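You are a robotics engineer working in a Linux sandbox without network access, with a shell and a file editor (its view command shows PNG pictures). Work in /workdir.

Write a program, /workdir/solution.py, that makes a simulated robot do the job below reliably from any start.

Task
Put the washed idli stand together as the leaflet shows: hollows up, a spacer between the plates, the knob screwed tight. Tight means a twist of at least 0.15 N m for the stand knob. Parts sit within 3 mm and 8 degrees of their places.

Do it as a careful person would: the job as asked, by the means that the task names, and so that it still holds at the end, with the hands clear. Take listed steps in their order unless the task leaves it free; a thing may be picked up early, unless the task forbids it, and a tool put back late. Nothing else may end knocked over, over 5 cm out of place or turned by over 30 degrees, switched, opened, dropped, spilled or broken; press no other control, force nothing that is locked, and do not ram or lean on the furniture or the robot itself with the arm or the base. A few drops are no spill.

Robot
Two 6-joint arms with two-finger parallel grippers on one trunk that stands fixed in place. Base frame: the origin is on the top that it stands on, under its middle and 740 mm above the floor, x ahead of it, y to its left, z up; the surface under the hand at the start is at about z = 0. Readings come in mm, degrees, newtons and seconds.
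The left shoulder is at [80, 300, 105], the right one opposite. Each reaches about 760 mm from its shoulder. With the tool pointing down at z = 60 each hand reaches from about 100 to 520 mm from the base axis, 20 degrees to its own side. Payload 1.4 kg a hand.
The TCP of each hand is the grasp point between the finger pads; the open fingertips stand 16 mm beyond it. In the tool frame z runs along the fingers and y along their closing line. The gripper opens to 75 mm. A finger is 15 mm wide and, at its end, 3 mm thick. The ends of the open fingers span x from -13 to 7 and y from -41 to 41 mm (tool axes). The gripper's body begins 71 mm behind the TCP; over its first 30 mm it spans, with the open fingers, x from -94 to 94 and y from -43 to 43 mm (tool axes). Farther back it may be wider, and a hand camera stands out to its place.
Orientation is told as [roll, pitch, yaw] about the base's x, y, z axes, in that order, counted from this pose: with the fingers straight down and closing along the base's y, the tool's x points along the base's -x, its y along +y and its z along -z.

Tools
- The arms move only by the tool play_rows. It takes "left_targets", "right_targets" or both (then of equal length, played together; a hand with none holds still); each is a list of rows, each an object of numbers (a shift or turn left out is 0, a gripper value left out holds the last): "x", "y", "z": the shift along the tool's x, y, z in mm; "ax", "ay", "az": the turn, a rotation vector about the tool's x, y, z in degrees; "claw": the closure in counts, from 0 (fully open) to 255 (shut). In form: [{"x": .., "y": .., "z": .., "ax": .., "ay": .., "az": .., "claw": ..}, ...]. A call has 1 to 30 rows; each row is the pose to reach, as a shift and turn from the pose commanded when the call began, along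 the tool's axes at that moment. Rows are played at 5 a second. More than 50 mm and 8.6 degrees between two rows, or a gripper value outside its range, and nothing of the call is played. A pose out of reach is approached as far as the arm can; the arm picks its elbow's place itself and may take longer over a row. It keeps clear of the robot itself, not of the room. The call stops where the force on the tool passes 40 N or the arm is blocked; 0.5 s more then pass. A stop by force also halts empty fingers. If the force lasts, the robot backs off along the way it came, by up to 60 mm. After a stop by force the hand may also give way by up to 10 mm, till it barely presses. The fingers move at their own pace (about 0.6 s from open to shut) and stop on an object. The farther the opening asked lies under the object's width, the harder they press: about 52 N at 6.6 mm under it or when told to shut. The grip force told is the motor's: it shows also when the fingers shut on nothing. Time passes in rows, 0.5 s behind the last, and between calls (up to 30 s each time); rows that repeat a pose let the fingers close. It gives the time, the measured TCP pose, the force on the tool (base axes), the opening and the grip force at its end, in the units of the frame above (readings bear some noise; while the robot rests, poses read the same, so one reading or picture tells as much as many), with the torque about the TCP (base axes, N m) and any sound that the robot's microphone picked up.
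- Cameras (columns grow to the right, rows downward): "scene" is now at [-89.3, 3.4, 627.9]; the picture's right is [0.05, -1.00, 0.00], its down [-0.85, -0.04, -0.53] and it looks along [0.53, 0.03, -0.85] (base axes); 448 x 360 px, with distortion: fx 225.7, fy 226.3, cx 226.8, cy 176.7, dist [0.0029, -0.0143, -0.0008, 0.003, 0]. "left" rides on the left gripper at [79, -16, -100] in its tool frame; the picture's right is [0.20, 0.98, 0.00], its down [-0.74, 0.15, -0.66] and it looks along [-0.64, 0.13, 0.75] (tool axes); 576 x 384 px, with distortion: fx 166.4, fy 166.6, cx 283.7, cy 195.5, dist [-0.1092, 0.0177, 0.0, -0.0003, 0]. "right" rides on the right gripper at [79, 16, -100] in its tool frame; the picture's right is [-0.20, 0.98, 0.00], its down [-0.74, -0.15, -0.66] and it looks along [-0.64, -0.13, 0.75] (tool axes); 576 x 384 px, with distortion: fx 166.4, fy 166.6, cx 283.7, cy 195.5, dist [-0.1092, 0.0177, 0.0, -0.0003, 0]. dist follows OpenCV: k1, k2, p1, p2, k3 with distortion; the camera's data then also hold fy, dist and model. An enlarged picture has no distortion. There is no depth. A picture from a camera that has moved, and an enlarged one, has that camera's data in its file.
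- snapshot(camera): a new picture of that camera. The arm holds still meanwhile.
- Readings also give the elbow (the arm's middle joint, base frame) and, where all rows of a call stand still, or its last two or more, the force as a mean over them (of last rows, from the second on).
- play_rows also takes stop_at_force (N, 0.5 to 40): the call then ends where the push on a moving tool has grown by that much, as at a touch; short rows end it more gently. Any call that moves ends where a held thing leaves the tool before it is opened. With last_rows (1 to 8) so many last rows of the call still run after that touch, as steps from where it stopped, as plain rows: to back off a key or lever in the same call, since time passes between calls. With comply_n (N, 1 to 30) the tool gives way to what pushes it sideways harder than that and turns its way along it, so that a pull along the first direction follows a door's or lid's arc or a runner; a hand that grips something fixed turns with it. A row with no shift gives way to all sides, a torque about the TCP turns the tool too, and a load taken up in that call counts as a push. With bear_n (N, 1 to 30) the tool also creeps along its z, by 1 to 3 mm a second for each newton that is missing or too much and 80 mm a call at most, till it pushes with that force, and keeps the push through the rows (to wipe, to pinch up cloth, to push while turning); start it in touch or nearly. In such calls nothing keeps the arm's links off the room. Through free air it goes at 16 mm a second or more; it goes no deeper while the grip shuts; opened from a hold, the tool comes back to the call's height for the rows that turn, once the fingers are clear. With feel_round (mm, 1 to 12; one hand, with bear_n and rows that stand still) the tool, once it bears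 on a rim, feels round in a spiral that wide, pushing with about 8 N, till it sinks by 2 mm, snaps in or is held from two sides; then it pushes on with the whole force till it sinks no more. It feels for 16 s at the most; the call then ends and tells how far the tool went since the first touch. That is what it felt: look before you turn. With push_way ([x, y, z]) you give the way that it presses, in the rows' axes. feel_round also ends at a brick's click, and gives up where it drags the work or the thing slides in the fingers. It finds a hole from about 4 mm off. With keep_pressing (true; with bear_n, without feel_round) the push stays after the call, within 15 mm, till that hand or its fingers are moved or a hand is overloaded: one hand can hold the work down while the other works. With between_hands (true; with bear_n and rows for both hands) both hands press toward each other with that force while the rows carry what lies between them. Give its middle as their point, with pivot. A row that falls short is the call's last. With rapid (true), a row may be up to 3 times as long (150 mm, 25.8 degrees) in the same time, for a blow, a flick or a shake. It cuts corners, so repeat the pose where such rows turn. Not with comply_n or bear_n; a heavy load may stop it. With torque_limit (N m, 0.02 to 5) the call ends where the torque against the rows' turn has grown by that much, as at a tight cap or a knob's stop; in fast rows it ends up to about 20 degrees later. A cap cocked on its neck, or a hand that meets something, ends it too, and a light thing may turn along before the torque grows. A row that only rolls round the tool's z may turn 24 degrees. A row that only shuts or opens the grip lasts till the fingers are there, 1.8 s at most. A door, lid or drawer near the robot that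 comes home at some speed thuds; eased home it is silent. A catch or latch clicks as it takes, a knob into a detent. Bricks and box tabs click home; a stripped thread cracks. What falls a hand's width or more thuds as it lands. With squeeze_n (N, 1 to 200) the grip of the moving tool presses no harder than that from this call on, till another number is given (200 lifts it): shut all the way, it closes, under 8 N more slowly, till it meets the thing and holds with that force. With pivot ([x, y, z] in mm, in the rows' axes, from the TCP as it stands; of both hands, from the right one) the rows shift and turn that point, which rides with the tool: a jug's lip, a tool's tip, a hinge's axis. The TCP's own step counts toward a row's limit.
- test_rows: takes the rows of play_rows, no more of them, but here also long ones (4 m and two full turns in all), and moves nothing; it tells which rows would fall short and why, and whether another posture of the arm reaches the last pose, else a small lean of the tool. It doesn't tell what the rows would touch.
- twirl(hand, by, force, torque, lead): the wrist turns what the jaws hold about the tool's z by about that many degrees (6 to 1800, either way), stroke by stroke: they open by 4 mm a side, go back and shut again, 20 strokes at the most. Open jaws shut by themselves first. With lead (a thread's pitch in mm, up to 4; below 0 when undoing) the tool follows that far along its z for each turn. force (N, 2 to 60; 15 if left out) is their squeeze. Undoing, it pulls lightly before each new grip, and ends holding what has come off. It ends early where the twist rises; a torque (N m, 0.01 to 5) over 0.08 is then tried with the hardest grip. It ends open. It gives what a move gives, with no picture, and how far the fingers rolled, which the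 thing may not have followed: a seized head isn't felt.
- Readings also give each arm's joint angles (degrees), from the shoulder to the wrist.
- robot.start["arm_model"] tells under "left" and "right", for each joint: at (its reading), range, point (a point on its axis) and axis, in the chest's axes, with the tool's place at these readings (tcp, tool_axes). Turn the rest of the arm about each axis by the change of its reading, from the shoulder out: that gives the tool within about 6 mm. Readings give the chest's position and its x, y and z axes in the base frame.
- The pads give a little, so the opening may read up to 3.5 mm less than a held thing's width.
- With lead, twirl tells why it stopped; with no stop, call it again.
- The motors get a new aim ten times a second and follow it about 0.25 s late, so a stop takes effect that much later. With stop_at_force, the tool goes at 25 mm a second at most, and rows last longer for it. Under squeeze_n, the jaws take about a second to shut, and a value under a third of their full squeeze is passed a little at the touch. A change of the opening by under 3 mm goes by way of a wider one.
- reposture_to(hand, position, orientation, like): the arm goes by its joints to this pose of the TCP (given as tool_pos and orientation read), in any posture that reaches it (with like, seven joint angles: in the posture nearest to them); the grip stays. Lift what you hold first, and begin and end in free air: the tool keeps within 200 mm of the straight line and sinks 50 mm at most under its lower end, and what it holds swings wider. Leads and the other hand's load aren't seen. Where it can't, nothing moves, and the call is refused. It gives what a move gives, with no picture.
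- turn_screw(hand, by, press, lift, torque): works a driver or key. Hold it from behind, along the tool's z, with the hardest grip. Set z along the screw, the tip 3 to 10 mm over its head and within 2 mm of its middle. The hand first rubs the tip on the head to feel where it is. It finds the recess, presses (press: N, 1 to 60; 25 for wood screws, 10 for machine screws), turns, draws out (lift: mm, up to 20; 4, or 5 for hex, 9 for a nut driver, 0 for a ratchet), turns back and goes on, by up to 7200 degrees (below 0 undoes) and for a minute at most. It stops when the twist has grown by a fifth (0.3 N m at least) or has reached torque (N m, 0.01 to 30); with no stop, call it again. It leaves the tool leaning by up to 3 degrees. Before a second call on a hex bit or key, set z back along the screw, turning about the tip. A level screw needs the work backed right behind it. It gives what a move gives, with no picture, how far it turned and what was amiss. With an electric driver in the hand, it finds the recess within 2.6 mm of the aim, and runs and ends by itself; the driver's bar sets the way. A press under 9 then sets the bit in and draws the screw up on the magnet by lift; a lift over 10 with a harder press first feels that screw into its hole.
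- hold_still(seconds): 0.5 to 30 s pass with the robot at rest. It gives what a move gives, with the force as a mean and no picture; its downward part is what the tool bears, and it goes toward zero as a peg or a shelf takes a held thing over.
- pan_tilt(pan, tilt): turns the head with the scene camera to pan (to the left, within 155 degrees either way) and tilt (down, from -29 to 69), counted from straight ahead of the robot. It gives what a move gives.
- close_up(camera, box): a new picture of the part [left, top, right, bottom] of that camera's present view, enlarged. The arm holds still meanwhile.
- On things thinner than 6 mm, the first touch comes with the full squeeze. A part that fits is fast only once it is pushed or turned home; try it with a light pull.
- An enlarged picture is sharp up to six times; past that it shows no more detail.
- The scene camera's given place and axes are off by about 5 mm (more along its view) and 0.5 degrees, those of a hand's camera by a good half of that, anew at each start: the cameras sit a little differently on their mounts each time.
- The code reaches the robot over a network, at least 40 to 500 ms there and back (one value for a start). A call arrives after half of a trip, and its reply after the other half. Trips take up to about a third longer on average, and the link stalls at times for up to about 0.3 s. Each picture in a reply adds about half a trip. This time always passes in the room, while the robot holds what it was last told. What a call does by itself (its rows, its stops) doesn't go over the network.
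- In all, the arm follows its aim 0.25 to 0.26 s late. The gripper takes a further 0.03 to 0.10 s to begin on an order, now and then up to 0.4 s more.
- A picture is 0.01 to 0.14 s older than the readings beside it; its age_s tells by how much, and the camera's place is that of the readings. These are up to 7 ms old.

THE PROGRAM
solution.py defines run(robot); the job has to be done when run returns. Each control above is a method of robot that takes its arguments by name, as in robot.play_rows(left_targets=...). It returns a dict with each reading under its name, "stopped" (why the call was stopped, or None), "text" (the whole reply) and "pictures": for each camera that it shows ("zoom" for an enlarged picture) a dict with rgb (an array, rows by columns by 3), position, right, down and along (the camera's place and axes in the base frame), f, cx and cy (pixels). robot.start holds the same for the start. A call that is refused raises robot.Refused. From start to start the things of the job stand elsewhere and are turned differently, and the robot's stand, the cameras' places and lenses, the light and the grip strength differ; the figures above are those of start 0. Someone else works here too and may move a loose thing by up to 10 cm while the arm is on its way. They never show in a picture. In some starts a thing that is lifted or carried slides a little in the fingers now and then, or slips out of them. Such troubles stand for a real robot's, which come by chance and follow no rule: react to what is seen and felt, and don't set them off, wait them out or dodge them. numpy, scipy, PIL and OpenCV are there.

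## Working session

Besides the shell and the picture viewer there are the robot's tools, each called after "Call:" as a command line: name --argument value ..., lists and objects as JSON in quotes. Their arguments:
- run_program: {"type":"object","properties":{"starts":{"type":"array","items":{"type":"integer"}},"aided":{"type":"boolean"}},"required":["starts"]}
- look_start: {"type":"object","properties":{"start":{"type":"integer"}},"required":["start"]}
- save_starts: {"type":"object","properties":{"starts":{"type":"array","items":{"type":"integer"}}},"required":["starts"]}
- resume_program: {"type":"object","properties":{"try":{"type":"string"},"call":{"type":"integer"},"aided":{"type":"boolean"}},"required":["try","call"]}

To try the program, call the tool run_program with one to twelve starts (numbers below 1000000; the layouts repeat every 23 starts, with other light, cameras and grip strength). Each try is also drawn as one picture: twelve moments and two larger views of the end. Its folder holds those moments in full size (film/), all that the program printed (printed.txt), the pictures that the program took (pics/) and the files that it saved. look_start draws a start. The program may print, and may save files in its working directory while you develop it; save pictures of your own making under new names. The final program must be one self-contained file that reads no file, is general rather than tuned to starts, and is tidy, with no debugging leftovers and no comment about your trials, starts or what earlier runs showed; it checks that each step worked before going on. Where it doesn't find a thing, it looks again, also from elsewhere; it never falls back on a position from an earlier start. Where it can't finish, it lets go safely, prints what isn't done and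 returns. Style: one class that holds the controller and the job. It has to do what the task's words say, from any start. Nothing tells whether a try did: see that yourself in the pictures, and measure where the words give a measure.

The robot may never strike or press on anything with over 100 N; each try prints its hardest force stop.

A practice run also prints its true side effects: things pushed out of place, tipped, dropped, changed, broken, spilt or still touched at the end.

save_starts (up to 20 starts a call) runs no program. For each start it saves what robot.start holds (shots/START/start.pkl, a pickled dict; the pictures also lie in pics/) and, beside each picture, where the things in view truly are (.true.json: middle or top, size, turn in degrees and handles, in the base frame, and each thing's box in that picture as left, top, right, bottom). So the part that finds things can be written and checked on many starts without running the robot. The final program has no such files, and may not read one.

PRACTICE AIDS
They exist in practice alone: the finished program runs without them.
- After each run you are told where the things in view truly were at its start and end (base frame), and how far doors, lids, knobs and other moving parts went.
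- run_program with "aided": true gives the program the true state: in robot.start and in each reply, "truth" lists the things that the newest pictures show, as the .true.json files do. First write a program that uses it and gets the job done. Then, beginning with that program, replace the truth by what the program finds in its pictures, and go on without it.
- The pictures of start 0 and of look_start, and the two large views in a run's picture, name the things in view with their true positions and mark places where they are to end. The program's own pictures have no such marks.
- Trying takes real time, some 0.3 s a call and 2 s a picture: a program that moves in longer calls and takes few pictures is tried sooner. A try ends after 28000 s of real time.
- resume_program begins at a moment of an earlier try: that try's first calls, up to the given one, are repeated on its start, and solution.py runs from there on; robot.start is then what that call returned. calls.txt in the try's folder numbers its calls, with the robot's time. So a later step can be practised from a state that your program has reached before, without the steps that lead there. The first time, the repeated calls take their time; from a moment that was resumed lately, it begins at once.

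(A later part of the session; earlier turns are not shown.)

```bash
cd /workdir && cat src/e_shape.py src/f_survey.py
```

```text
    # ---- finding the foot, the spacers and the knob ----

    @staticmethod
    def gradients(picture, blur):
        """The steps in brightness and in two hues along x and y, as logarithms of their ratios."""
        known = picture.setdefault('gradients', {})
        if blur not in known:
            mix = np.float32([[1 / 3, 1 / 3, 1 / 3], [1, -1, 0], [0, -1, 1]]) * 2.5 * blur
            logs = cv2.GaussianBlur(np.log(picture['colour'] + 12) @ mix.T, (0, 0), blur)
            known[blur] = np.gradient(logs, axis=1), np.gradient(logs, axis=0)
        return known[blur]

    @staticmethod
    def outline(picture, kind, frame):
        """Points on a part's visible edges, in its frame, with their outward normals in the picture and their shades."""
        eye = apply(inv(frame), picture['frame'][:3, 3])
        flip = np.array([1, -1, -1]) if kind == 'spacer' and eye[2] < 0 else np.ones(3)
        face = (abs(eye[2]) - BELOW[kind]) / np.linalg.norm(eye)
        pieces = []
        for rings, count, shade in SHAPES[kind]:
            if kind == 'spacer' and len(rings) == 1:  # An end face shows less the more it is seen edge on.
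                count = 2 * int(count / 2 * np.clip(3 * face - 0.4, 0, 1))
                if count < 4:
                    continue
            points = np.vstack([ring(*sizes, 40) for sizes in rings]) * flip
            places = project(picture, apply(frame, points)).astype(np.float32)
            loop = cv2.convexHull(places, returnPoints=False).ravel()
            loop = np.r_[loop, loop[0]]
            way = np.r_[0, np.cumsum(np.linalg.norm(np.diff(places[loop], axis=0), axis=1))]
            marks = np.linspace(0, way[-1], count, endpoint=False)
            edge, ahead, behind = (np.column_stack([np.interp((marks + more) % way[-1], way, values) for values in source.T])
                                   for source, more in ((points[loop], 0), (places[loop], 1), (places[loop], -1)))
            normals = (ahead - behind) @ [[0, -1], [1, 0]]
            normals /= np.linalg.norm(normals, axis=1)[:, None] + 1e-9
            pieces.append((np.c_[edge, normals, np.full(len(edge), shade)], (ahead + behind) / 2 + normals,
                           places[loop] if len(rings) > 1 else None))
        rows = np.array([row for piece, outside, own in pieces for row, place in zip(piece, outside) if own is None or all(
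            body is None or body is own or cv2.pointPolygonTest(body, tuple(place), False) < 0 for _, _, body in pieces)])
        return rows[:, :3], rows[:, 3:5], rows[:, 5]

    def contrast(self, picture, blur, places, normals, shades):
        """How strong an edge of the expected way runs through each place, less the edges across it."""
        dx, dy = (sample(image, places) for image in self.gradients(picture, blur))
        nx, ny = normals[:, :1], normals[:, 1:]
        along, across = dx * nx + dy * ny, dy * nx - dx * ny
        return np.where(shades, along[..., 0], np.linalg.norm(along, axis=-1)) - 0.7 * np.linalg.norm(across, axis=-1)

    @staticmethod
    def scale(picture, frame):
        """Pixels to the mm at a frame."""
        return picture['f'] / max(apply(inv(picture['frame']), frame[:3, 3])[2], 30.0)

    def match(self, picture, kind, near, reach, step=1.5):
        """The level shift of the frame near, within reach, at which the part's outline fits best, and its score."""
        points, normals, shades = self.outline(picture, kind, near)
        span = np.arange(-reach, reach + 0.1, step)
        shifts = np.stack(np.meshgrid(span, span, 0), -1).reshape(-1, 3)
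        places = project(picture, apply(near, points))
        moves = project(picture, near[:3, 3] + shifts) - project(picture, near[:3, 3])
        blur = max(1.0, round(0.6 * step * self.scale(picture, near)))
        scores = np.tanh(self.contrast(picture, blur, places + moves[:, None], normals, shades) / SHARP[kind]).mean(axis=1)
        return shifted(near, shifts[scores.argmax()]), float(scores.max())

    def fit_shape(self, picture, kind, guess, spread):
        """Draws a part's outline onto the edges nearby. Returns its pose and the share of the outline that is seen.

        spread tells how far the pose may stray from the guess: its shifts in mm and its turns in degrees."""
        scale, step = self.scale(picture, guess), np.zeros(6)
        blur = max(1.0, round(0.25 * scale))
        for reach in (2.5, 1.5, 1.0, 0.8):
            frame = nudge(guess, step)
            points, normals, shades = self.outline(picture, kind, frame)
            offsets = np.linspace(-1, 1, 31)[:, None] * max(reach * scale, 2.0)
            places = project(picture, apply(frame, points))
            strength = np.maximum(self.contrast(picture, blur, places + offsets[..., None] * normals, normals, shades), 0)
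            peak = (strength * np.exp(-(offsets / offsets.max()) ** 2)).argmax(axis=0)
            weight = strength ** 4 * (np.abs(offsets - offsets[peak, 0]) < 1.5 * blur) + 1e-12
            found = places + normals * ((weight * offsets).sum(axis=0) / weight.sum(axis=0))[:, None]
            trust = np.tanh(strength[peak, np.arange(len(peak))] / SHARP[kind])

            def misses(step):
                miss = np.sum((project(picture, apply(nudge(guess, step), points)) - found) * normals, axis=1)
                miss = miss / (0.4 + 0.12 * scale)
                return np.r_[0.2 * trust * np.sign(miss) * np.sqrt(np.log1p(miss ** 2)), step / spread]

            step = least_squares(misses, step, method='lm').x
        frame = nudge(guess, step)
        points, normals, shades = self.outline(picture, kind, frame)
        places = project(picture, apply(frame, points))[None]
        return frame, float(np.tanh(self.contrast(picture, blur, places, normals, shades) / SHARP[kind]).mean())

    def find_shape(self, picture, kind, near, reach, held=False):
        """The pose of a part that should be within reach of the frame near, and how well its outline fits there."""
        ray = near[:3, 3] - picture['frame'][:3, 3]
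        ray /= np.linalg.norm(ray)
        level = self.match(picture, kind, near, reach, step=1.0)[0]
        if held:
            level = shifted(level, ray * (ray @ (near - level)[:3, 3]))
            starts = [near] + [shifted(level, depth * ray) for depth in (-4, 0, 4)]
            spread = [2, 2, 2, 4, 4, 4]
        else:
            starts = [level]
            spread = [5, 5, 1] + [0.2 if slope(near) < 10 else 8] * 3
        return max((self.fit_shape(picture, kind, start, np.array(spread)) for start in starts),
                   key=lambda fit: fit[1] - 0.01 * np.linalg.norm(gap(fit[0], near)[:3]))

    # ---- taking stock ----

    def see(self, kind, camera, near, held=False, surer=0.0):
        """Looks at a part that should be about at the frame near. Returns its pose, or None."""
        if kind == 'plate':
            return self.see_plate(camera, near)
        around = np.vstack([ring(radius + 12, height * 1.3) for rings, _, _ in SHAPES[kind] for radius, height in rings])
        frame, quality = self.find_shape(self.look(camera, apply(near, around)), kind, near, 10, held)
        return frame if quality > SURE[kind] + surer else None

    def find_edge(self, heading, nearest, sign):
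        """The best straight edge beyond nearest at which the brightness steps up (1) or down (-1) along the heading.

        Returns a frame in its middle whose x points across it, and the share of it that is clear."""
        grid = np.stack(np.meshgrid(np.arange(nearest, nearest + 330, 1.5), np.arange(-640, 640, 4.0), 0), -1)[:, :, 0]
        best = None, 0.0
        for turn in np.arange(heading - 5, heading + 5.1, 0.5):
            axes = rot([0, 0, turn])
            normal = sign * (self.view['frame'][:3, :3].T @ axes[:, 0])[None, :2]
            steps = self.contrast(self.view, 3.0, project(self.view, grid @ axes.T), normal, True)
            scores = cv2.blur(np.tanh(steps / 0.12), (1, int(LEAFLET / 4)))
            if scores.max() > best[1]:
                best = pose(axes @ grid[np.unravel_index(scores.argmax(), scores.shape)], axes), scores.max()
        return best

    def find_bounds(self):
        """Finds the side walls and the leaflet, which leans back from its lower edge."""
        self.bounds = []
        for side in (-1, 1):
            outermost = max([280.0] + [side * plate[1, 3] for plate in self.loose['plate']])
            wall, share = self.find_edge(90 * side, outermost + 120, -1)
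            if share > 0.7:
                self.bounds.append((wall, np.inf))
        edge, share = self.find_edge(0, 350, 1)
        if share > 0.7:
            self.bounds.append((edge @ pose([-8, 0, 0], rot([0, LEAFLET_LEAN, 0])), LEAFLET + 20))

    def patch(self, point, radius):
        """The colours of the last panorama on rings round a point of the counter."""
        points = np.array([ring(r) for r in np.linspace(radius / 2, radius, 8)]) + point * [1, 1, 0]
        return sample(self.view['colour'], project(self.view, points)).reshape(-1, 3)

    def floor(self, point):
        """The height of what things stand on at this point: a green tray or the counter."""
        def green(colours):
            return np.log((2 * colours[:, 1] + 1) / (colours[:, 0] + colours[:, 2] + 1))

        counter = np.median(green(self.patch(np.array([150.0, 0, 0]), 140)))
        return TRAY_FLOOR if np.mean(green(self.patch(point, 20)) > counter + 0.1) > 0.35 else 0.0

    @staticmethod
    def attitudes(kind, fallen):
        """The ways in which a part can be turned when at rest."""
        if not fallen or kind == 'foot':
            return [np.eye(3)]
        lying = [rot([0, 0, heading]) @ rot([0, 90, 0]) for heading in range(0, 180 if kind == 'spacer' else 360, 15)]
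        return [np.eye(3)] + lying + ([rot([180, 0, 0])] if kind == 'knob' else [])

    def taken(self, view, kind, frame):
        """Whether the frame shows, in a panorama, at the same place as something else that is known."""
        places = [(part[:3, 3], 30 if other == 'knob' else 22) for other in ('spacer', 'knob') for part in self.loose[other]]
        places += [(plate[:3, 3], 100 if kind == 'foot' else 10) for plate in self.loose['plate']]
        places += [(self.links[hand]['point'][0] * [1, 1, 0] + height * UP, 45) for hand in HANDS for height in (0, 60, 120)]
        if self.foot is not None:
            places += [(self.foot + height * UP, 10) for height in range(20, 140, 10)]
        here = project(view, frame[:3, 3])
        beyond = any(apply(inv(board), frame[:3, 3])[0] > -8 and abs(apply(inv(board), frame[:3, 3])[1]) < width / 2
                     for board, width in self.bounds)
        return beyond or any(np.linalg.norm(project(view, point) - here) < radius * self.scale(view, pose(point))
                             for point, radius in places)

    def scan(self, view, kind, fallen):
        """Yields the poses at which a part seems to rest in a panorama, the likeliest first."""
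        rows, columns = np.mgrid[30:view['grey'].shape[0]:60, 30:view['grey'].shape[1]:60].reshape(2, -1)
        middles = np.c_[columns, rows][view['grey'][rows, columns] > 0]
        floors = list(on_plane(view, view['frame'], middles, TRAY_FLOOR / 2))
        if fallen and self.stack:
            floors += [self.top_plate()[:3, 3] + point for point in ring(42, -8, 8)]
        found = [self.match(view, kind, pose(point + footing(kind, axes) * UP, axes), 25, 2.0 if fallen else 1.5)
                 for point in floors for axes in self.attitudes(kind, fallen)]
        offered = []
        for frame, score in sorted(found, key=lambda entry: -entry[1]):
            if score < SURE[kind] + 0.1:
                return
            if not self.taken(view, kind, frame) and all(apart(frame[:3, 3], other) > 15 for other in offered):
                offered.append(frame[:3, 3])
                yield frame

    def grounded(self, kind, frame, eye):
        """The frame moved along the line of sight to the height at which the part rests there."""
        height = footing(kind, frame[:3, :3])
        if frame[2, 3] - height > TRAY_FLOOR + 5:
            return frame
        height += 0.0 if kind == 'foot' else self.floor(frame[:3, 3])
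        return shifted(frame, (frame[:3, 3] - eye) * (height - frame[2, 3]) / (frame[2, 3] - eye[2]))

    def missing(self, kind):
        if kind == 'foot':
            return int(self.foot is None)
        return ORDER[len(self.stack):].count(kind) - len(self.loose[kind]) - sum(
            held is not None and held[0] == kind for held in self.held.values())

    def sort_plates(self, plates):
        """Tells the stand's top plate from the loose ones, among plates that are seen."""
        for plate in plates:
            if self.stack and abs(plate[2, 3] - self.top_deck()) < 5 and slope(plate) < 5 and self.foot is None:
                self.place_stand(plate)
            elif all(np.linalg.norm(gap(plate, other)[:3]) > 10 for other in self.loose['plate'] + self.stack[::2]):
                self.loose['plate'].append(plate)

    def survey(self):
        """Finds the stand and the parts that stand upright in view of the head."""
        for hand in HANDS:
            self.park(hand)
        first = self.view is None
        self.view = self.panorama('scene', *COUNTER, zoom=4.4)
        self.foot, self.loose = None, {kind: [] for kind in self.loose}
        plates = self.find_plates(self.view, pose([300, 0, TRAY_FLOOR + DECK]), 900)
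        self.sort_plates(filter(is_found, [self.see_plate('scene', plate) for plate in plates]))
        if first and self.loose['plate']:
            before = self.camera('scene')
            self.level_head()
            self.view['frame'] = self.camera('scene') @ inv(before) @ self.view['frame']
        self.find_bounds()
        for kind in ('knob', 'spacer') if self.stack else ('foot', 'knob', 'spacer'):
            for frame in self.scan(self.view, kind, fallen=False) if self.missing(kind) > 0 else ():
                self.note(kind, self.see(kind, 'scene', self.grounded(kind, frame, self.view['frame'][:3, 3])))
                if self.missing(kind) <= 0:
                    break

    def note(self, kind, frame):
        if frame is not None and kind == 'foot':
            self.place_stand(frame)
        elif frame is not None:
            self.loose[kind].append(frame)

    def peer(self, point, distance):
        """Takes a free hand's camera over a point. Returns the hand, or None."""
        for hand in sorted(HANDS, key=lambda hand: apart(point, self.links[hand]['point'][0])):
            for turn, tilt in ((0, -15), (0, 5), (50, 0), (-50, 0), (0, 25), (80, 10), (-80, 10), (0, 40)):
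                joints = None if self.held[hand] else self.view_posture(hand, point, turn, tilt, 0, distance)
                if joints is not None:
                    with suppress(Mishap):
                        self.park(other_hand(hand))
                        self.travel(hand, joints)
                        return hand
        return None

    def inspect(self, kind, frame):
        """Looks closely at what seems to be a part. Returns the pose that fits best if it is one, else None."""
        hand = self.peer(frame[:3, 3], 200)
        if hand is None:
            return None
        picture = self.look(hand, apply(pose(frame[:3, 3]), ring(90 if kind == 'foot' else 45)))
        floor = frame[:3, 3] - footing(kind, frame[:3, :3]) * UP
        fits = [self.find_shape(picture, kind, pose(floor + footing(kind, axes) * UP, axes), 14)
                for axes in self.attitudes(kind, fallen=True)]
        frame, quality = max(fits, key=lambda fit: fit[1])
        return frame if quality > SURE[kind] + 0.12 else None

    def search(self):
        """Looks for whatever is missing, fallen or not: in the head's view, then from the hands."""
        def views():
            yield self.view
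            for point in self.hidden_places():
                hand = self.peer(point, 260)
                if hand is not None:
                    yield self.panorama(hand, point[:2] - 170, point[:2] + 170, zoom=2.5)

        def wanted():
            return [kind for kind in ('plate', 'foot', 'knob', 'spacer') if self.missing(kind) > 0]

        for view in views() if wanted() else ():
            for kind in wanted():
                if kind == 'plate' or kind == 'foot' and self.stack:
                    self.sort_plates(self.find_plates(view, pose([300, 0, TRAY_FLOOR + DECK]), 900))
                    continue
                for frame in islice(self.scan(view, kind, fallen=True), 3):
                    self.note(kind, self.inspect(kind, self.grounded(kind, frame, view['frame'][:3, 3])))
                    if self.missing(kind) <= 0:
                        break
            if not wanted():
                return

    def hidden_places(self):
        """Points in the head's blind areas: behind the shoulders and the stand, then all over the counter."""
        eye = self.camera('scene')[:3, 3]
        screens = [self.links[hand]['point'][0][:2] for hand in HANDS[::-1]] + ([] if self.foot is None else [self.foot[:2]])
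        places = [screen + 130 * (screen - eye[:2]) / apart(screen, eye) for screen in screens]
        places += [(x, side * y) for side in (-1, 1) for x, y in ((60, 480), (260, 560), (460, 420), (320, 200), (100, 110))]
        return [np.array([*place, 0.0]) for place in places]
```

```bash
cd /workdir && cat src/g_plan.py src/h_carry.py
```

```text
    # ---- the stand ----

    def top_plate(self):
        return self.stack[(len(self.stack) - 1) // 2 * 2]

    def top_deck(self):
        """The height that the deck of the stand's top plate should have."""
        return FIRST_DECK + (len(self.stack) - 1) // 2 * STOREY

    def place_stand(self, seen):
        """Notes where the foot or the top plate is seen. The foot's z keeps that camera's error in height."""
        if self.stack:
            self.stack[(len(self.stack) - 1) // 2 * 2] = seen
        self.foot = seen[:3, 3] - (self.top_deck() * UP if self.stack else 0)

    def see_stand(self, camera):
        return self.see('plate', camera, self.top_plate()) if self.stack else self.see('foot', camera, pose(self.foot))

    def locate_stand(self, camera):
        """Measures the stand's place anew. Returns whether it is still about where it was."""
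        seen = self.see_stand(camera)
        if seen is None or slope(seen) > 4 or abs(seen[2, 3] - (self.top_deck() if self.stack else 0)) > 7:
            return False
        self.place_stand(seen)
        return True

    def seat(self, kind):
        """Where the next part belongs; the knob, where it meets the thread."""
        height = self.top_deck() + (STOREY if kind == 'plate' else BELOW[kind]) + KNOB_PLAY * (kind == 'knob')
        return pose(self.foot + height * UP, rot([0, 0, yaw_of(self.top_plate()) + 45 if self.stack else 0]))

    # ---- choosing grips ----

    @staticmethod
    def grips(kind):
        """The ways to hold an upright part, as poses of the tool in its frame, each with its tilt."""
        for tilt in (14, 22, 30, 38) if kind == 'plate' else (22, 30, 38):
            axes = attitude(0, tilt)
            if kind == 'plate':
                yield from ((tilt, pose([0, side * 78, 7.5] - axes @ [2.5, 0, 11], axes)) for side in (-1, 1))
            else:
                yield tilt, pose(HOLD[kind] * UP - axes @ PAD, axes)

    def ease(self, hand, tool, rise, hull, obstacles, floor=3.0):
        """A score for how well the arm works between this pose and one higher by rise; -inf if it cannot."""
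        heading = np.degrees(np.arctan2(-tool[0, 1], tool[1, 1]))
        if abs(wrap(heading - self.bearing(hand, tool[:3, 3]), 360)) > 115:
            return -np.inf
        high = self.solve(hand, shifted(tool, rise * UP), spare=3)
        low = None if high is None else self.solve(hand, tool, high, spare=3)
        if low is None:
            return -np.inf
        room = min(self.clearance(hand, joints, hull, obstacles, floor) for joints in (low, high))
        if room < 2.5:
            return -np.inf
        spare = min(self.spare(hand, joints) for joints in (low, high))
        failures = sum(other == hand and np.abs(gap(tool, tried)).max() < 25 for other, tried in self.spoilt)
        return min(spare, 12) / 8 + min(room, 20) / 10 - (low[5] / 90) ** 2 - ((low[4] - 90) / 50) ** 2 - 2 * failures

    def put_scores(self, hand, kind, grip, target, part=None):
        """How well a part in this grip can be put at target, for each turn of the target by ten degrees more."""
        on_stand = apart(target[:3, 3], self.foot) < 10
        rise = self.foot[2] + ROD_TOP + HOVER + BELOW[kind] - target[2, 3] if on_stand else 40
        hull = self.hull(hand, WIDTH[kind] + 16, loaded=False)
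        obstacles = self.obstacles([part, self.foot] if on_stand else [part])
        tools = [spun(target, 10 * step) @ grip for step in range(36)]
        scores = np.array([self.ease(hand, tool, rise, hull, obstacles) for tool in tools])
        if kind == 'plate':  # The hand should not hide the plate from the head.
            away = (target - self.head)[:2, 3] / apart(target[:3, 3], self.head[:3, 3])
            scores += [np.clip((tool - target)[:2, 3] @ away / 40, -2, 0.5) for tool in tools]
        return scores

    def around(self, part):
        """The obstacles to a hand that takes this part, which may lie in a plate or hang on the rod."""
        plates = self.loose['plate'] + self.stack[::2]
        under = [plate for plate in plates if apart(plate[:3, 3], part[:3, 3]) < 70 and plate[2, 3] < part[2, 3] + 12]
        return self.obstacles([part, *under] + [self.foot] * self.on_rod(part))

    def on_rod(self, part):
        return self.foot is not None and apart(part[:3, 3], self.foot) < 6

    def lift_for(self, kind, part):
        return ROD_TOP + HOVER + BELOW[kind] - part[2, 3] if self.on_rod(part) else 40.0

    def plan(self, hand, kind, part, target, staggered=False):
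        """The best grip for taking an upright part to target, and its score."""
        if max(apart(frame[:3, 3], self.links[hand]['point'][0]) for frame in (part, target)) > 640:
            return -np.inf, None
        hull, obstacles, options = self.hull(hand, WIDTH[kind] + 16), self.around(part), []
        for tilt, grip in self.grips(kind):
            puts = self.put_scores(hand, kind, grip, target, part)
            for step in range(36) if puts.max() > -np.inf else ():
                hold = turned(np.eye(4), 10 * step) @ grip
                pick = self.ease(hand, part @ hold, self.lift_for(kind, part), hull, obstacles) - tilt / 25
                options += [(pick + put, hold, spun(target, 10 * other) @ grip) for other, put in enumerate(puts)
                            if pick + put > -np.inf and not (staggered and (step - other) % 9)]
        for score, grip, end in sorted(options, key=lambda option: -option[0]):
            if self.allows(hand, part @ grip) and self.allows(hand, end):
                return score, grip
        return -np.inf, None

    def choose(self, kind, part, target, staggered=False):
        """The hand and the grip that are best for taking an upright part to target; the grip is None if none will do."""
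        (_, grip), hand = max(((self.plan(hand, kind, part, target, staggered), hand) for hand in HANDS),
                              key=lambda option: option[0][0])
        return hand, grip

    def aim(self, hand, kind, grip, target, staggered=False, part=None):
        """The target, turned about the vertical as best suits a hand with this grip; or None."""
        scores = self.put_scores(hand, kind, grip, target, part)
        scores[staggered * np.arange(36) % 9 > 0] = -np.inf
        targets = [spun(target, 10 * step) for step in np.argsort(-scores) if scores[step] > -np.inf]
        return next((target for target in targets if self.allows(hand, target @ grip)), None)

    def free_spots(self, kind, part):
        """Level, empty places between the arms where a part can be set down, the handiest first."""
        radius = PLATE_R if kind == 'plate' else 22
        obstacles, spots = self.obstacles([part]), []
        for x, y in np.mgrid[90:460:20, -260:261:20].reshape(2, -1).T:
            point = np.array([x, y, 0.0])
            room = (np.linalg.norm(obstacles[:, :2] - point[:2], axis=1) - obstacles[:, 2]).min() - radius
            floors = {self.floor(point + more) for more in ring(radius / 2 + 5, count=8)} if room > 12 else ()
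            if len(floors) == 1 and (kind == 'plate' or np.log(self.patch(point, radius) + 12).std(axis=0).max() < 0.08):
                stretch = max(apart(point, self.links[hand]['point'][0]) for hand in HANDS)
                spots.append((stretch - 2 * min(room, 70), point + floors.pop() * UP))
        chosen = []
        for _, point in sorted(spots, key=lambda spot: spot[0]):
            if all(apart(point, other) > 55 for other in chosen):
                chosen.append(point)
        return chosen[:8]

    def landing(self, hand, kind, grip, spots, part=None):
        """The pose at one of the spots in which a part in this grip can be set down most nearly upright; or None."""
        ends = [pose([0, 0, 0], attitude(0, tilt)) @ inv(grip) for tilt in (-32, -26, -20, 32, 38, 44)]
        ends = [end for end in ends if lean_of(kind, end) < (30 if kind == 'spacer' else 125)]
        for end, spot in product(sorted(ends, key=lambda end: lean_of(kind, end)), spots):
            target = self.aim(hand, kind, grip, pose(spot + footing(kind, end[:3, :3]) * UP, end[:3, :3]), part=part)
            if target is not None:
                return target
        return None

    def plan_relay(self, kind, part):
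        """A hand, its grip and a spot from which a hand can take the part on to the stand; or None."""
        for spot in self.free_spots(kind, part):
            target = pose(spot + BELOW[kind] * UP)
            if self.choose(kind, target, self.seat(kind))[1] is not None:
                hand, grip = self.choose(kind, part, target)
                if grip is not None:
                    return hand, grip, [spot]
        return None

    def plan_righting(self, kind, part):
        """A hand, its grip and spots for setting a fallen part down as nearly upright as can be; or None."""
        along = np.degrees(np.arctan2(part[1, 2], part[0, 2]))
        pinch = apply(part, (HOLD[kind] if kind == 'knob' else 0) * UP) + 2 * UP
        spots, obstacles, options = self.free_spots(kind, part), self.around(part), []
        for hand, heading, tilt in product(HANDS, (along, along + 180), (-20, -10, 0, 25, 35, 42)):
            tool = pose(pinch - attitude(heading, tilt) @ PAD, attitude(heading, tilt))
            score = self.ease(hand, tool, 40, self.hull(hand, WIDTH[kind] + 16), obstacles, floor=-3)
            if score > -np.inf and self.allows(hand, tool):
                target = self.landing(hand, kind, inv(part) @ tool, spots, part)
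                if target is not None and lean_of(kind, target) < lean_of(kind, part) - 45:
                    options.append((score - lean_of(kind, target) / 4, hand, inv(part) @ tool))
        return (*max(options, key=lambda option: option[0])[1:], spots) if options else None
    # ---- carrying parts ----

    def reach(self, hand, goal, **options):
        stopped = self.line(hand, goal, **options)
        if stopped:
            raise Mishap(f'the {hand} hand was stopped: {stopped}')

    def fly(self, hand, goal):
        joints = self.solve(hand, goal, spare=0.5)
        if joints is None:
            raise Mishap(f'the {hand} arm cannot reach where it should')
        self.travel(hand, joints)

    def holds(self, hand, kind):
        return -2.5 < self.reading[hand + '_opening'] - WIDTH[kind] < 3

    def carried(self, hand):
        """The pose of the part in the hand."""
        return self.tool(hand) @ self.held[hand][1]

    def bring(self, hand, goal):
        """The tool's pose that has the part in the hand at goal."""
        return goal @ inv(self.held[hand][1])

    def straddle(self, hand, goal):
        """Lowers the open fingers gently onto goal."""
        self.reach(hand, shifted(goal, 18 * UP))
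        self.settle(hand, shifted(goal, 16 * UP), within=1.2, tries=2)
        self.reach(hand, shifted(goal, 2 * UP), stride=5, stop_at_force=14)
        self.settle(hand, goal, within=1.0, tries=3)

    def pick(self, hand, kind, part, grip):
        """Takes a loose part and lifts it. A grip that fails is noted, so that another is tried next time."""
        self.park(other_hand(hand))
        self.claw(hand, WIDTH[kind] + 14)
        self.spoilt.append((hand, part @ grip))
        self.fly(hand, shifted(part @ grip, 40 * UP))
        seen = self.see(kind, hand, part)
        if seen is None or np.abs(gap(seen, part) / [1, 1, 1, 1.5, 1.5, 1.5]).max() > 7:
            raise Mishap(f'the {kind} is no longer where it was')
        goal = seen @ grip
        self.straddle(hand, goal)
        seen = self.see(kind, hand, seen)
        if seen is None or np.abs(gap(seen @ grip, self.tool(hand)) / [1, 1, 1, 2, 2, 2]).max() > 4:
            raise Mishap(f'the {kind} is not between the fingers')
        self.claw(hand, 0, squeeze_n=200)
        if not self.holds(hand, kind):
            raise Mishap(f'the fingers missed the {kind}')
        self.held[hand], self.origin = (kind, inv(self.tool(hand)) @ seen), seen
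        self.loose[kind] = [other for other in self.loose[kind] if other is not part]
        self.reach(hand, shifted(goal, (self.lift_for(kind, part) - 5) * UP))
        self.check_grip(hand)
        self.spoilt.pop()

    def check_grip(self, hand):
        """Makes sure that the part is still held, and measures how it sits in the fingers."""
        kind = self.held[hand][0]
        if not self.holds(hand, kind):
            raise Mishap(f'the {kind} slipped out of the fingers')
        for camera in ('scene', hand) if kind == 'plate' else (hand,):
            seen = self.see(kind, camera, self.carried(hand), held=True)
            if seen is not None:
                self.held[hand] = kind, inv(self.tool(hand)) @ seen
                return
        raise Mishap(f'the {kind} cannot be made out in the fingers')

    def hover(self, hand, target, height, staggered=False):
        """Carries the held part to a height over target. Returns the target, turned as the part is."""
        kind, grip = self.held[hand]
        target = self.aim(hand, kind, inv(grip), target, staggered)
        if target is None:
            raise Mishap(f'the {hand} arm cannot bring the {kind} to its place')
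        self.fly(hand, self.bring(hand, shifted(target, height * UP)))
        return target

    def approach(self, hand, kind):
        """Carries the held part over the rod, making sure that the stand is still there. Returns the part's seat."""
        seen_from_aside = None
        for _ in range(3):
            seat = self.seat(kind)
            seat = self.hover(hand, seat, self.lift_for(kind, seat), staggered=kind == 'plate' and bool(self.stack))
            if any(apart(seen[:3, 3], self.foot) < 5 for seen in filter(is_found, map(self.see_stand, (hand, 'scene')))):
                return seat
            if seen_from_aside is not None and apart(seen_from_aside, self.foot) < 3:
                return seat
            seen_from_aside = self.foot
            self.hover(hand, pose(self.links[hand]['point'][0] * [1, 1, 0] + [240, 0, 80]), 25)
            if not self.locate_stand('scene'):
                break
            self.check_grip(hand)
        raise Mishap('the stand is no longer where it was')

    def thread(self, hand, kind, seat):
        """Lowers the bore of the held part onto the rod's tip, trying a little to each side if it stays on top."""
        def over(height):
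            return self.bring(hand, pose(self.foot + aside + (ROD_TOP + MOUTH[kind] + height) * UP, seat[:3, :3]))

        for ahead, sideways in ((0, 0), (0, 0), (2.5, 0), (-2.5, 0), (0, 2.5), (0, -2.5)):
            across = self.tool(hand)[:3, 1] * [1, 1, 0]
            aside = ahead * np.cross(across, UP) + sideways * across
            self.check_grip(hand)
            self.settle(hand, over(7), within=1.5, tries=2)
            if kind != 'plate' and not self.locate_stand(hand):
                self.locate_stand('scene')
            self.check_grip(hand)
            self.settle(hand, over(3), within=0.7)
            for height in (-1, -5, -9):
                self.reach(hand, over(height), stride=2)
            self.check_grip(hand)
            if self.carried(hand)[2, 3] < self.foot[2] + ROD_TOP + MOUTH[kind] - 4:
                return
            self.reach(hand, over(14), stride=5)
        raise Mishap(f'the {kind} does not go onto the rod')

    def lower(self, hand, kind, target, rise):
        """Brings the held part straight down to target, lets go of it and lifts the hand by rise."""
        def level(height):
            return self.bring(hand, shifted(target, height * UP))

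        way = self.carried(hand)[2, 3] - target[2, 3]
        for height in np.linspace(way, 5, int(way / 20) + 2)[1:] if way > 7 else ():
            self.reach(hand, level(height), stride=6)
        if kind == 'plate' or not self.on_rod(target):
            self.check_grip(hand)
        self.settle(hand, level(0.5), within=1.2, tries=3)
        if not self.holds(hand, kind) or np.linalg.norm(gap(target, self.carried(hand))[:3]) > 6:
            raise Mishap(f'the {kind} does not get down to its place')
        self.claw(hand, WIDTH[kind] + 14)
        self.held[hand] = None
        self.line(hand, shifted(self.tool(hand), rise * UP))

    def set_down(self, hand, target):
        """Sets the held part down on the counter or a tray."""
        kind = self.held[hand][0]
        self.fly(hand, self.bring(hand, shifted(target, 35 * UP)))
        self.lower(hand, kind, target, rise=35)

    # ---- checking the stand ----

    def plate_seated(self):
        """Looks whether the next plate is in its place, and if so counts it as placed."""
        seat = self.seat('plate')
        seen = self.see('plate', 'scene', seat)
        if seen is None or abs(seen[2, 3] - seat[2, 3]) > 2.5 or slope(seen) > 4:
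            return False
        if self.stack and abs(yaw_of(inv(seat) @ seen)) > 5:
            return False
        self.stack.append(seen)
        self.place_stand(seen)
        return True

    def spacer_seated(self):
        """Feels whether the next spacer, which hardly shows against a plate, is on the rod; if so it counts as placed."""
        seat = self.seat('spacer')
        hand, grip = self.choose('spacer', seat, seat)
        if grip is None:
            return False
        above, found = shifted(seat @ grip, self.lift_for('spacer', seat) * UP), False
        self.claw(hand, WIDTH['spacer'] + 14)
        self.fly(hand, above)
        with suppress(Mishap):
            self.straddle(hand, seat @ grip)
            self.claw(hand, 0, squeeze_n=10)
            found = self.holds(hand, 'spacer') and np.linalg.norm(gap(seat @ grip, self.tool(hand))[:3]) < 4
        if found:
            self.stack.append(seat)
        self.claw(hand, WIDTH['spacer'] + 14)
        self.line(hand, above)
        self.park(hand)
        return found

    def knob_slack(self):
        """How far the knob on the rod stands above the top plate, as the head sees it; None if it is not there."""
        if not self.locate_stand('scene'):
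            return None
        down = pose(self.foot + (self.top_deck() + BELOW['knob']) * UP)
        seen = self.see('knob', 'scene', shifted(down, KNOB_PLAY / 2 * UP))
        if seen is None:
            return None
        eye = self.camera('scene')[:3, 3]
        ray = seen[:3, 3] - eye
        point = eye + ray * ((self.foot - eye)[:2] @ ray[:2]) / (ray[:2] @ ray[:2])
        return point[2] - down[2, 3] if apart(point, self.foot) < 3 else None

    def knob_seated(self):
        """Looks whether the knob is down on the thread, and if so counts it as placed."""
        slack = self.knob_slack()
        if slack is None or slack > KNOB_PLAY + 3.5:
            return False
        self.stack.append(self.seat('knob'))
        return True
```

```bash
cd /workdir && cat src/i_screw.py src/j_job.py src/run.py src/dev.py dbg.py build.sh ed.py; cat t13.py off.py
```

```text
    # ---- screwing the knob ----

    def wrench(self, heading, tilt, lower=0.0):
        """The tool's pose that has the knob on the rod between the fingers."""
        axes = attitude(heading, tilt)
        height = self.top_deck() + self.slack + BELOW['knob'] + HOLD['knob'] - lower
        return pose(self.foot + height * UP - axes @ PAD, axes)

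    def plan_strokes(self):
        """The hand and its tilt for turning the knob, and the headings at which a stroke begins and ends."""
        options, obstacles = [], self.obstacles([self.foot])
        for hand, tilt in product(HANDS, (22, 30, 38)):
            middle, hull = self.bearing(hand, self.foot), self.hull(hand, 50)
            ends = []
            for way in (1, -1):
                headings = middle + way * np.arange(0, 63, 6.2)
                ends.append([middle, *takewhile(
                    lambda heading: self.ease(hand, self.wrench(heading, tilt), 14, hull, obstacles) > -np.inf, headings)][-1])
            options.append((ends[0] - ends[1] - tilt - apart(self.foot, self.links[hand]['point'][0]) / 10, hand, tilt, *ends))
        for _, hand, tilt, first, last in sorted(options, reverse=True):
            allowed = [heading for heading in np.linspace(first, last, 9) if self.allows(hand, self.wrench(heading, tilt))]
            if allowed and allowed[0] - allowed[-1] > 25:
                return hand, tilt, allowed[0], allowed[-1]
        raise Unfinished('no arm has room to turn the knob')

    def follow_stand(self, hand):
        """Measures the stand's place anew. Returns how far the stand has turned since the last look."""
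        before = self.top_plate()
        if not self.locate_stand(hand) and not self.locate_stand('scene'):
            raise Mishap('the stand is no longer where it was')
        return abs(yaw_of(inv(before) @ self.top_plate()))

    def arc(self, hand, tilt, start, end, lower=0.0):
        """Postures that swing the hand about the rod from one heading to another."""
        count = int(abs(end - start) / 7.5) + 1
        postures = [self.joints(hand)]
        for part in np.arange(1, count + 1) / count:
            postures.append(self.solve(hand, self.wrench(start + (end - start) * part, tilt, lower * part), postures[-1], -1))
            if postures[-1] is None:
                raise Mishap(f'the {hand} arm cannot follow the knob')
        return postures[1:]

    def heading(self, hand, near):
        across = self.tool(hand)[:3, 1]
        return near + wrap(np.degrees(np.arctan2(-across[0], across[1])) - near, 360)

    def grasp_knob(self, hand, tilt, heading, squeeze):
        """Swings the open fingers round to this heading, centres them on the knob and shuts them."""
        self.claw(hand, WIDTH['knob'] + 13)
        if self.play(hand, self.arc(hand, tilt, self.heading(hand, heading), heading)):
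            raise Mishap(f'the {hand} hand was stopped at the knob')
        self.follow_stand(hand)
        self.settle(hand, self.wrench(heading, tilt), within=1.0, tries=3)
        self.claw(hand, 0, squeeze_n=squeeze)
        if not self.holds(hand, 'knob'):
            raise Mishap('the fingers missed the knob')

    def tighten(self, hand, tilt, first, last, press):
        """Twists the knob while pressing the stand onto the counter. Returns the twist reached, in N m."""
        def pressed(joints, force):
            torques = np.degrees(self.jacobian(hand, joints)[2]) / 1000 * -force
            return joints + np.degrees(torques / STIFFNESS)

        self.grasp_knob(hand, tilt, first, 200)
        postures = [self.joints(hand), *self.arc(hand, tilt, first, last)]
        loaded = [pressed(postures[0], force) for force in np.linspace(0, press, 7)]
        stopped = self.play(hand, loaded[1:])
        idle, twist, followed, joints = self.reading[hand + '_torque'][2], 0.0, 0.0, postures[0]
        for ahead in postures[1:]:
            if stopped or twist > TWIST or followed > 4:
                break
            stopped = self.play(hand, [pressed(ahead, press)] * 2, since=pressed(joints, press))
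            joints = ahead
            twist = max(twist, self.reading[hand + '_torque'][2] - idle)
            followed += self.follow_stand(hand)
        if not stopped:
            self.play(hand, [pressed(joints, force) for force in np.linspace(press, 0, 5)[1:]], since=pressed(joints, press))
        self.claw(hand, WIDTH['knob'] + 13)
        return twist

    def run_down(self, hand, tilt, first, last):
        """Turns the knob, stroke by stroke with a light grip, until it bears on the top plate or sticks."""
        stops = 0
        for _ in range(int(360 * (self.slack / PITCH + 4) / (first - last))):
            self.grasp_knob(hand, tilt, first, 12)
            sink = PITCH * (first - last) / 360 + (3 if self.slack > KNOB_PLAY - 1 else 0)
            stopped = self.play(hand, self.arc(hand, tilt, first, last, sink), torque_limit=0.12)
            followed = self.follow_stand(hand)
            self.slack = max(0.0, self.slack - PITCH * (first - self.heading(hand, last) - followed) / 360)
            stops = stops + 1 if stopped or followed > 12 else 0
            if stops and self.slack < 3 or stops >= 3:
                return
        raise Mishap('the knob does not come down')

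    def measure_slack(self):
        for hand in HANDS:
            self.park(hand)
        slack = self.knob_slack()
        if slack is None:
            raise Mishap('the knob cannot be made out on the rod')
        self.slack = float(np.clip(slack, 0, KNOB_PLAY))

    def screw(self):
        """Screws the knob down and tightens it."""
        self.measure_slack()
        hand, tilt, first, last = self.plan_strokes()
        middle = float(np.clip(self.bearing(hand, self.foot), last + 28, max(first - 28, last + 28)))
        self.claw(hand, WIDTH['knob'] + 13)
        self.fly(hand, shifted(self.wrench(middle, tilt), 28 * UP))
        self.follow_stand(hand)
        self.reach(hand, self.wrench(middle, tilt), stride=5, stop_at_force=14)
        for press in (15, 15, 20, 26):
            self.run_down(hand, tilt, first, last)
            if self.slack > KNOB_PLAY - 2:
                self.grasp_knob(hand, tilt, last, 25)
                self.play(hand, self.arc(hand, tilt, last, first), torque_limit=0.3)
                raise Mishap('the knob sticks at the top of the thread')
            if self.tighten(hand, tilt, min(first, middle + 28), max(last, middle - 28), press) > 0.22:
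                break
        else:
            raise Mishap('the knob does not get tight')
        self.line(hand, shifted(self.tool(hand), 25 * UP))
        self.measure_slack()
        if self.slack > 3:
            raise Mishap('the knob is not down on the top plate')
        self.tight = True
    # ---- the job ----

    def take_stock(self):
        """Finds the stand and every part that is not on it yet; the next part may be in its place already."""
        kind = (ORDER + (None,))[len(self.stack)]
        if self.foot is not None and kind == 'plate':
            self.plate_seated()
        self.survey()
        if self.foot is not None and kind == 'knob' and self.knob_seated():
            self.loose[kind] = []
        if self.foot is not None and kind == 'spacer' and self.missing(kind) > 0:
            self.spacer_seated()
        self.search()
        for hand in HANDS:
            self.park(hand)
        if self.foot is None:
            raise Mishap('the stand cannot be found')

    def prepare(self):
        """Surveys the counter and calibrates both arms on the plates."""
        self.survey()
        if not self.loose['plate']:
            raise Mishap('no plate can be found')
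        for hand in HANDS:
            fitted = self.calibrate(hand)
            self.park(hand)
            seen = [self.see_plate('scene', plate) for plate in self.loose['plate']]
            if not fitted or any(now is None or np.abs(gap(now, plate)).max() > 2 for now, plate in zip(seen, self.loose['plate'])):
                raise Mishap(f'the {hand} arm could not be calibrated')
        self.calibrated = True
        self.search()

    def fetch(self, kind):
        """Picks up a part of this kind with a hand that can bring it to the stand. Returns the hand."""
        def urgency(part):
            return -round(part[2, 3] / 30), is_upright(kind, part), apart(part[:3, 3], self.foot)

        for _ in range(4):
            for hand in HANDS:
                self.park(hand)
            if self.foot is None or not self.locate_stand('scene'):
                raise Mishap('the stand is not where it was')
            for part in sorted(self.loose[kind], key=urgency):
                if is_upright(kind, part):
                    hand, grip = self.choose(kind, part, self.seat(kind), staggered=kind == 'plate' and bool(self.stack))
                    if grip is not None:
                        self.pick(hand, kind, part, grip)
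                        return hand
                move = self.plan_relay(kind, part) if is_upright(kind, part) else self.plan_righting(kind, part)
                if move is not None:
                    self.shift(kind, part, *move)
                    break
            else:
                raise Mishap(f'no {kind} is found within reach')
        raise Mishap(f'the {kind} cannot be brought into a good grip')

    def shift(self, kind, part, hand, grip, spots):
        """Sets a loose part upright at one of the spots and looks how it has come to rest."""
        self.pick(hand, kind, part, grip)
        grip = inv(self.held[hand][1])
        if is_upright(kind, part):
            target = self.aim(hand, kind, grip, pose(spots[0] + BELOW[kind] * UP))
        else:
            target = self.landing(hand, kind, grip, spots)
        if target is None:
            raise Mishap(f'the {kind} cannot be set down upright')
        self.set_down(hand, target)
        self.park(hand)
        standing = pose(target[:3, 3] * [1, 1, 0] + (self.floor(target[:3, 3]) + BELOW[kind]) * UP)
        seen = self.see(kind, 'scene', standing, surer=0.15)
        if seen is None:
            raise Mishap(f'the {kind} does not stand where it was set down')
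        self.loose[kind].append(seen)

    def add(self, kind):
        """Puts the next part onto the stand."""
        hand = self.fetch(kind)
        seat = self.approach(hand, kind)
        self.thread(hand, kind, seat)
        seat = pose(self.seat(kind)[:3, 3], seat[:3, :3])
        self.lower(hand, kind, seat, rise=30 if kind == 'plate' else self.lift_for(kind, seat))
        self.park(hand)
        if kind == 'spacer':  # The fingers had it round the rod and down at its seat.
            self.stack.append(seat)
        elif not (self.plate_seated() if kind == 'plate' else self.knob_seated()):
            raise Mishap(f'the {kind} is not in its place')

    def let_go(self):
        """Puts back what a hand still holds, and takes both hands clear."""
        for hand in HANDS:
            if self.held[hand] is not None and self.holds(hand, self.held[hand][0]):
                kind, part = self.held[hand][0], self.carried(hand)
                self.line(hand, shifted(self.tool(hand), max(0.0, self.lift_for(kind, part)) * UP))
                with suppress(Mishap):
                    self.set_down(hand, self.origin)
            self.held[hand] = None
            if np.abs(self.joints(hand) - PARK).max() > 5:
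                self.claw(hand, self.reading[hand + '_opening'] + 12)
                self.line(hand, shifted(self.tool(hand), np.clip(150 - self.tool(hand)[2, 3], 20, 45) * UP))
                with suppress(Mishap):
                    self.park(hand)

    def work(self):
        """Does step after step. After a mishap it lets go, takes stock and tries anew."""
        mishaps = 0
        while not self.tight:
            try:
                if mishaps and self.calibrated:
                    self.take_stock()
                if not self.calibrated:
                    self.prepare()
                elif len(self.stack) < len(ORDER):
                    self.add(ORDER[len(self.stack)])
                else:
                    self.screw()
                mishaps = 0
            except Mishap as mishap:
                mishaps += 1
                if mishaps == ATTEMPTS:
                    raise
                print(f'Trying again: {mishap}.')
                self.let_go()

    def run(self):
        try:
            self.work()
            print('The idli stand is put together and its knob is tight.')
        except (Unfinished, self.robot.Refused) as trouble:
            self.let_go()
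            left = ', '.join(ORDER[len(self.stack):]) or 'nothing'
            print(f'Not done: {trouble}. Still to go on the stand: {left}. The knob is not known to be tight.')


def run(robot):
    IdliStand(robot).run()
import pickle, traceback
np.set_printoptions(precision=1,suppress=True,linewidth=170)
class Dev(IdliStand):
    log=[]; calls=[]; notes=[]; tag=''; truth=None; states={}
    def say(self,*a): self.notes.append('%d %.0fs '%(self.robot._n,self.reading['time'])+' '.join(str(x) for x in a))
    def enlarge(self,name,box):
        p=super().enlarge(name,box)
        q={k:v for k,v in p.items() if k not in('colour','grey','rgb')}; q['jpg']=cv2.imencode('.jpg',p['rgb'],[cv2.IMWRITE_JPEG_QUALITY,93])[1]
        self.log.append(dict(tag=self.tag,cam=name,n=self.robot._n,pic=q,truth=self.truth,tool={h:self.tool(h) for h in HANDS},held=dict(self.held),foot=self.foot,stack=list(self.stack)))
        return p
    def call(self,control,**k):
        r=super().call(control,**k); self.truth=r.get('truth',self.truth)
        self.calls.append((self.robot._n,control,{a:b for a,b in k.items() if 'targets' not in a},{a:b for a,b in r.items() if a not in('pictures','truth','text')}))
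        if control=='test_rows': return r
        if 'out of reach' in r['text']: self.say('  FAR',control)
        if r['stopped']: self.say('  STOP',control,r['stopped'])
        snd=[l for l in r['text'].split('\n') if 'sound' in l or 'heard' in l or 'microphone' in l]
        if snd: self.say('  SND',snd)
        return r
    def see(self,kind,camera,near,held=False,surer=0.):
        self.tag=kind+(':held' if held else ''); self.q=None; r=super().see(kind,camera,near,held,surer); self.log[-1].update(near=near,seen=r); self.tag=''
        self.say('    see',kind,camera,'held' if held else '',near[:3,3],'->',None if r is None else gap(r,near),'' if self.q is None else 'q%.2f'%self.q); return r
    def find_shape(self,*a,**k):
        r=super().find_shape(*a,**k); self.q=r[1]; return r
    def follow_stand(self,h):
        r=super().follow_stand(h); self.notes.pop()
        self.say('    knob slack %.1f turned %.1f'%(self.slack,r),self.foot,'F',self.reading[h+'_ft_force'],'T',self.reading[h+'_torque'],'op',self.reading[h+'_opening']); return r
    def save(self):
        pickle.dump(dict(log=self.log,start=self.robot.start,error=self.error,calls=self.calls,states=self.states,head_error=self.head_error),open('log.pkl','wb')); open('notes.txt','w').write('\n'.join(self.notes)+'\n')
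def brief(x):
    if isinstance(x,np.ndarray) and x.shape==(4,4): return '%s/%.0f'%(x[:3,3],slope(x))
    if isinstance(x,(tuple,list)): return '('+' '.join(brief(y) for y in x)+')'
    return '%.2f'%x if isinstance(x,float) else str(x)
def traced(name):
    def f(self,*a,**k):
        self.say(name,*map(brief,a))
        if name in('add','screw'): self.states[self.robot._n]={k:pickle.loads(pickle.dumps(getattr(self,k))) for k in('loose','foot','stack','bounds','head_error','error')}
        try: r=getattr(IdliStand,name)(self,*a,**k)
        except Unfinished as e:
            if not hasattr(e,'said'): e.said=1; self.say('!!',name,e)
            raise
        if name in('survey','search'): self.say('  =',self.foot,{k:brief(v) for k,v in self.loose.items()},[brief(b[0]) for b in self.bounds])
        elif r is not None: self.say('  =',name,brief(r))
        return r
    setattr(Dev,name,f)
for name in 'survey search inspect calibrate add pick approach thread lower set_down shift plate_seated spacer_seated knob_slack run_down let_go screw tighten plan_strokes peer'.split(): traced(name)
def run(robot):
    s=Dev(robot)
    try: s.run()
    except Exception: s.say(traceback.format_exc()); raise
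    finally: s.save()
#!/bin/sh
cd /workdir; if [ -n "$1" ]; then cat src/[a-z]_*.py src/dev.py "$1" > solution.py; else cat src/[a-z]_*.py src/run.py > solution.py; fi; python3 -m py_compile solution.py
"""edit helpers: sub(file, old, new, ...) and cut(file, start, end, new); failures are reported, not raised"""
def sub(p,*pairs):
    p='/workdir/src/'+p; s=open(p).read()
    for a,b in zip(pairs[::2],pairs[1::2]):
        if s.count(a)!=1: print('!!SUB',p,s.count(a),repr(a[:70])); continue
        s=s.replace(a,b)
    open(p,'w').write(s)
def cut(p,start,end,new):
    p='/workdir/src/'+p; s=open(p).read()
    try: i=s.index(start); j=s.index(end,i) if end else len(s)
    except ValueError: print('!!CUT',p,start,end); open('/workdir/failed_cut.txt','a').write(new); return
    open(p,'w').write(s[:i]+new+s[j:])
from t5 import *
sel=[int(a) for a in sys.argv[1:]]
for n,v,L in panos():
    if sel and n not in sel: continue
    s=stand(L['start']); T=L['error']['T']; s.view=v; s.allows=lambda h,t:True; t0=time.time()
    s.loose['plate']=s.find_plates(v,pose([300,0,17.7]),900); before=s.camera('scene'); s.level_head(); v['frame']=s.camera('scene')@inv(before)@v['frame']
    s.find_bounds(); lf=[t for t in shot(n%23)[1] if 'leaf' in t['name']][0]['centre']
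    s.bounds=s.bounds[-1:]+[(pose([0,lf[1]+a*595,0],rot([0,0,a*90])),np.inf) for a in (1,-1)]
    s.foot=np.array([t['centre'] for t in T if 'foot' in t['name']][0])*[1,1,0.]
    for k in ('spacer','knob'): s.loose[k]=[pose(t['centre'],np.eye(3) if t['tilt']<20 else rot([0,0,t['yaw']+90])@rot([0,90,0])) for t in T if k in t['name']]
    out=[]
    for kind in ORDER:
        seat=s.seat(kind); st=kind=='plate' and bool(s.stack)
        if not s.loose[kind]: out.append('none'); s.stack.append(seat); continue
        part=min(s.loose[kind],key=lambda p:(is_upright(kind,p),apart(p[:3,3],s.foot)))
        if is_upright(kind,part):
            h,g=s.choose(kind,part,seat,st); sc=0
            if g is not None: out.append('%s%s%.0f/%.1f'%(kind[0],h[0].upper(),180-slope(g),sc))
            else:
                m=s.plan_relay(kind,part); out.append(kind[0]+(' RELAY %s %s'%(m[0][0],m[2][:2,3]) if m else ' FAIL %s'%part[:2,3]))
        else:
            m=s.plan_righting(kind,part); tg=m and s.landing(m[0],kind,m[1],m[2],part); out.append('RIGHT %s %s lean %.0f pick tilt %.0f'%(m[0][0],tg[:2,3],slope(tg),180-slope(part@m[1])) if m else 'RIGHT FAIL')
        s.loose[kind]=[p for p in s.loose[kind] if p is not part]; s.stack.append(seat)
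    h,t,a,b=s.plan_strokes()
    print(n,s.foot[:2],' '.join(out),'|',h[0],t,'%.0f'%(a-b),'%.0fs'%(time.time()-t0),flush=True)
import sys,pickle,glob,json,time,numpy as np
exec(''.join(open(f).read() for f in sorted(glob.glob('/workdir/src/[a-z]_*.py'))))
np.set_printoptions(precision=2,suppress=True,linewidth=190)
def load(d): return pickle.load(open(f'/workdir/runs/{d}/log.pkl','rb'))
def stand(start):
    class R: pass
    R.start=start; return IdliStand(R)
def shot(n):
    st=pickle.load(open(f'/workdir/shots/{n}/start.pkl','rb')); T={}
    for f in glob.glob(f'/workdir/shots/{n}/pics/*.true.json'):
        for t in json.load(open(f))['things']: T[tuple(t['centre'])]=t
    return st,list(T.values())
def prep(p):
    p=dict(p)
    if 'jpg' in p: p['rgb']=cv2.imdecode(p['jpg'],1)
    p['colour']=p['rgb'].astype(np.float32); p['grey']=p['colour'].mean(2); return p
def montage(ims,cols,sc=1.,labels=None,out='v/m.png'):
    w,h=int(576*sc),int(384*sc); M=np.zeros((h*((len(ims)+cols-1)//cols),w*cols,3),np.uint8)
    for i,im in enumerate(ims):
        k=min(w/im.shape[1],h/im.shape[0]); im=cv2.resize(np.ascontiguousarray(im),None,fx=k,fy=k,interpolation=cv2.INTER_AREA if k<1 else cv2.INTER_CUBIC)[:h,:w].copy()
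        if labels: cv2.putText(im,str(labels[i]),(2,12),0,0.4,(255,255,0),1)
        M[h*(i//cols):h*(i//cols)+im.shape[0],w*(i%cols):w*(i%cols)+im.shape[1]]=im
    cv2.imwrite(out,M[...,::-1])
```

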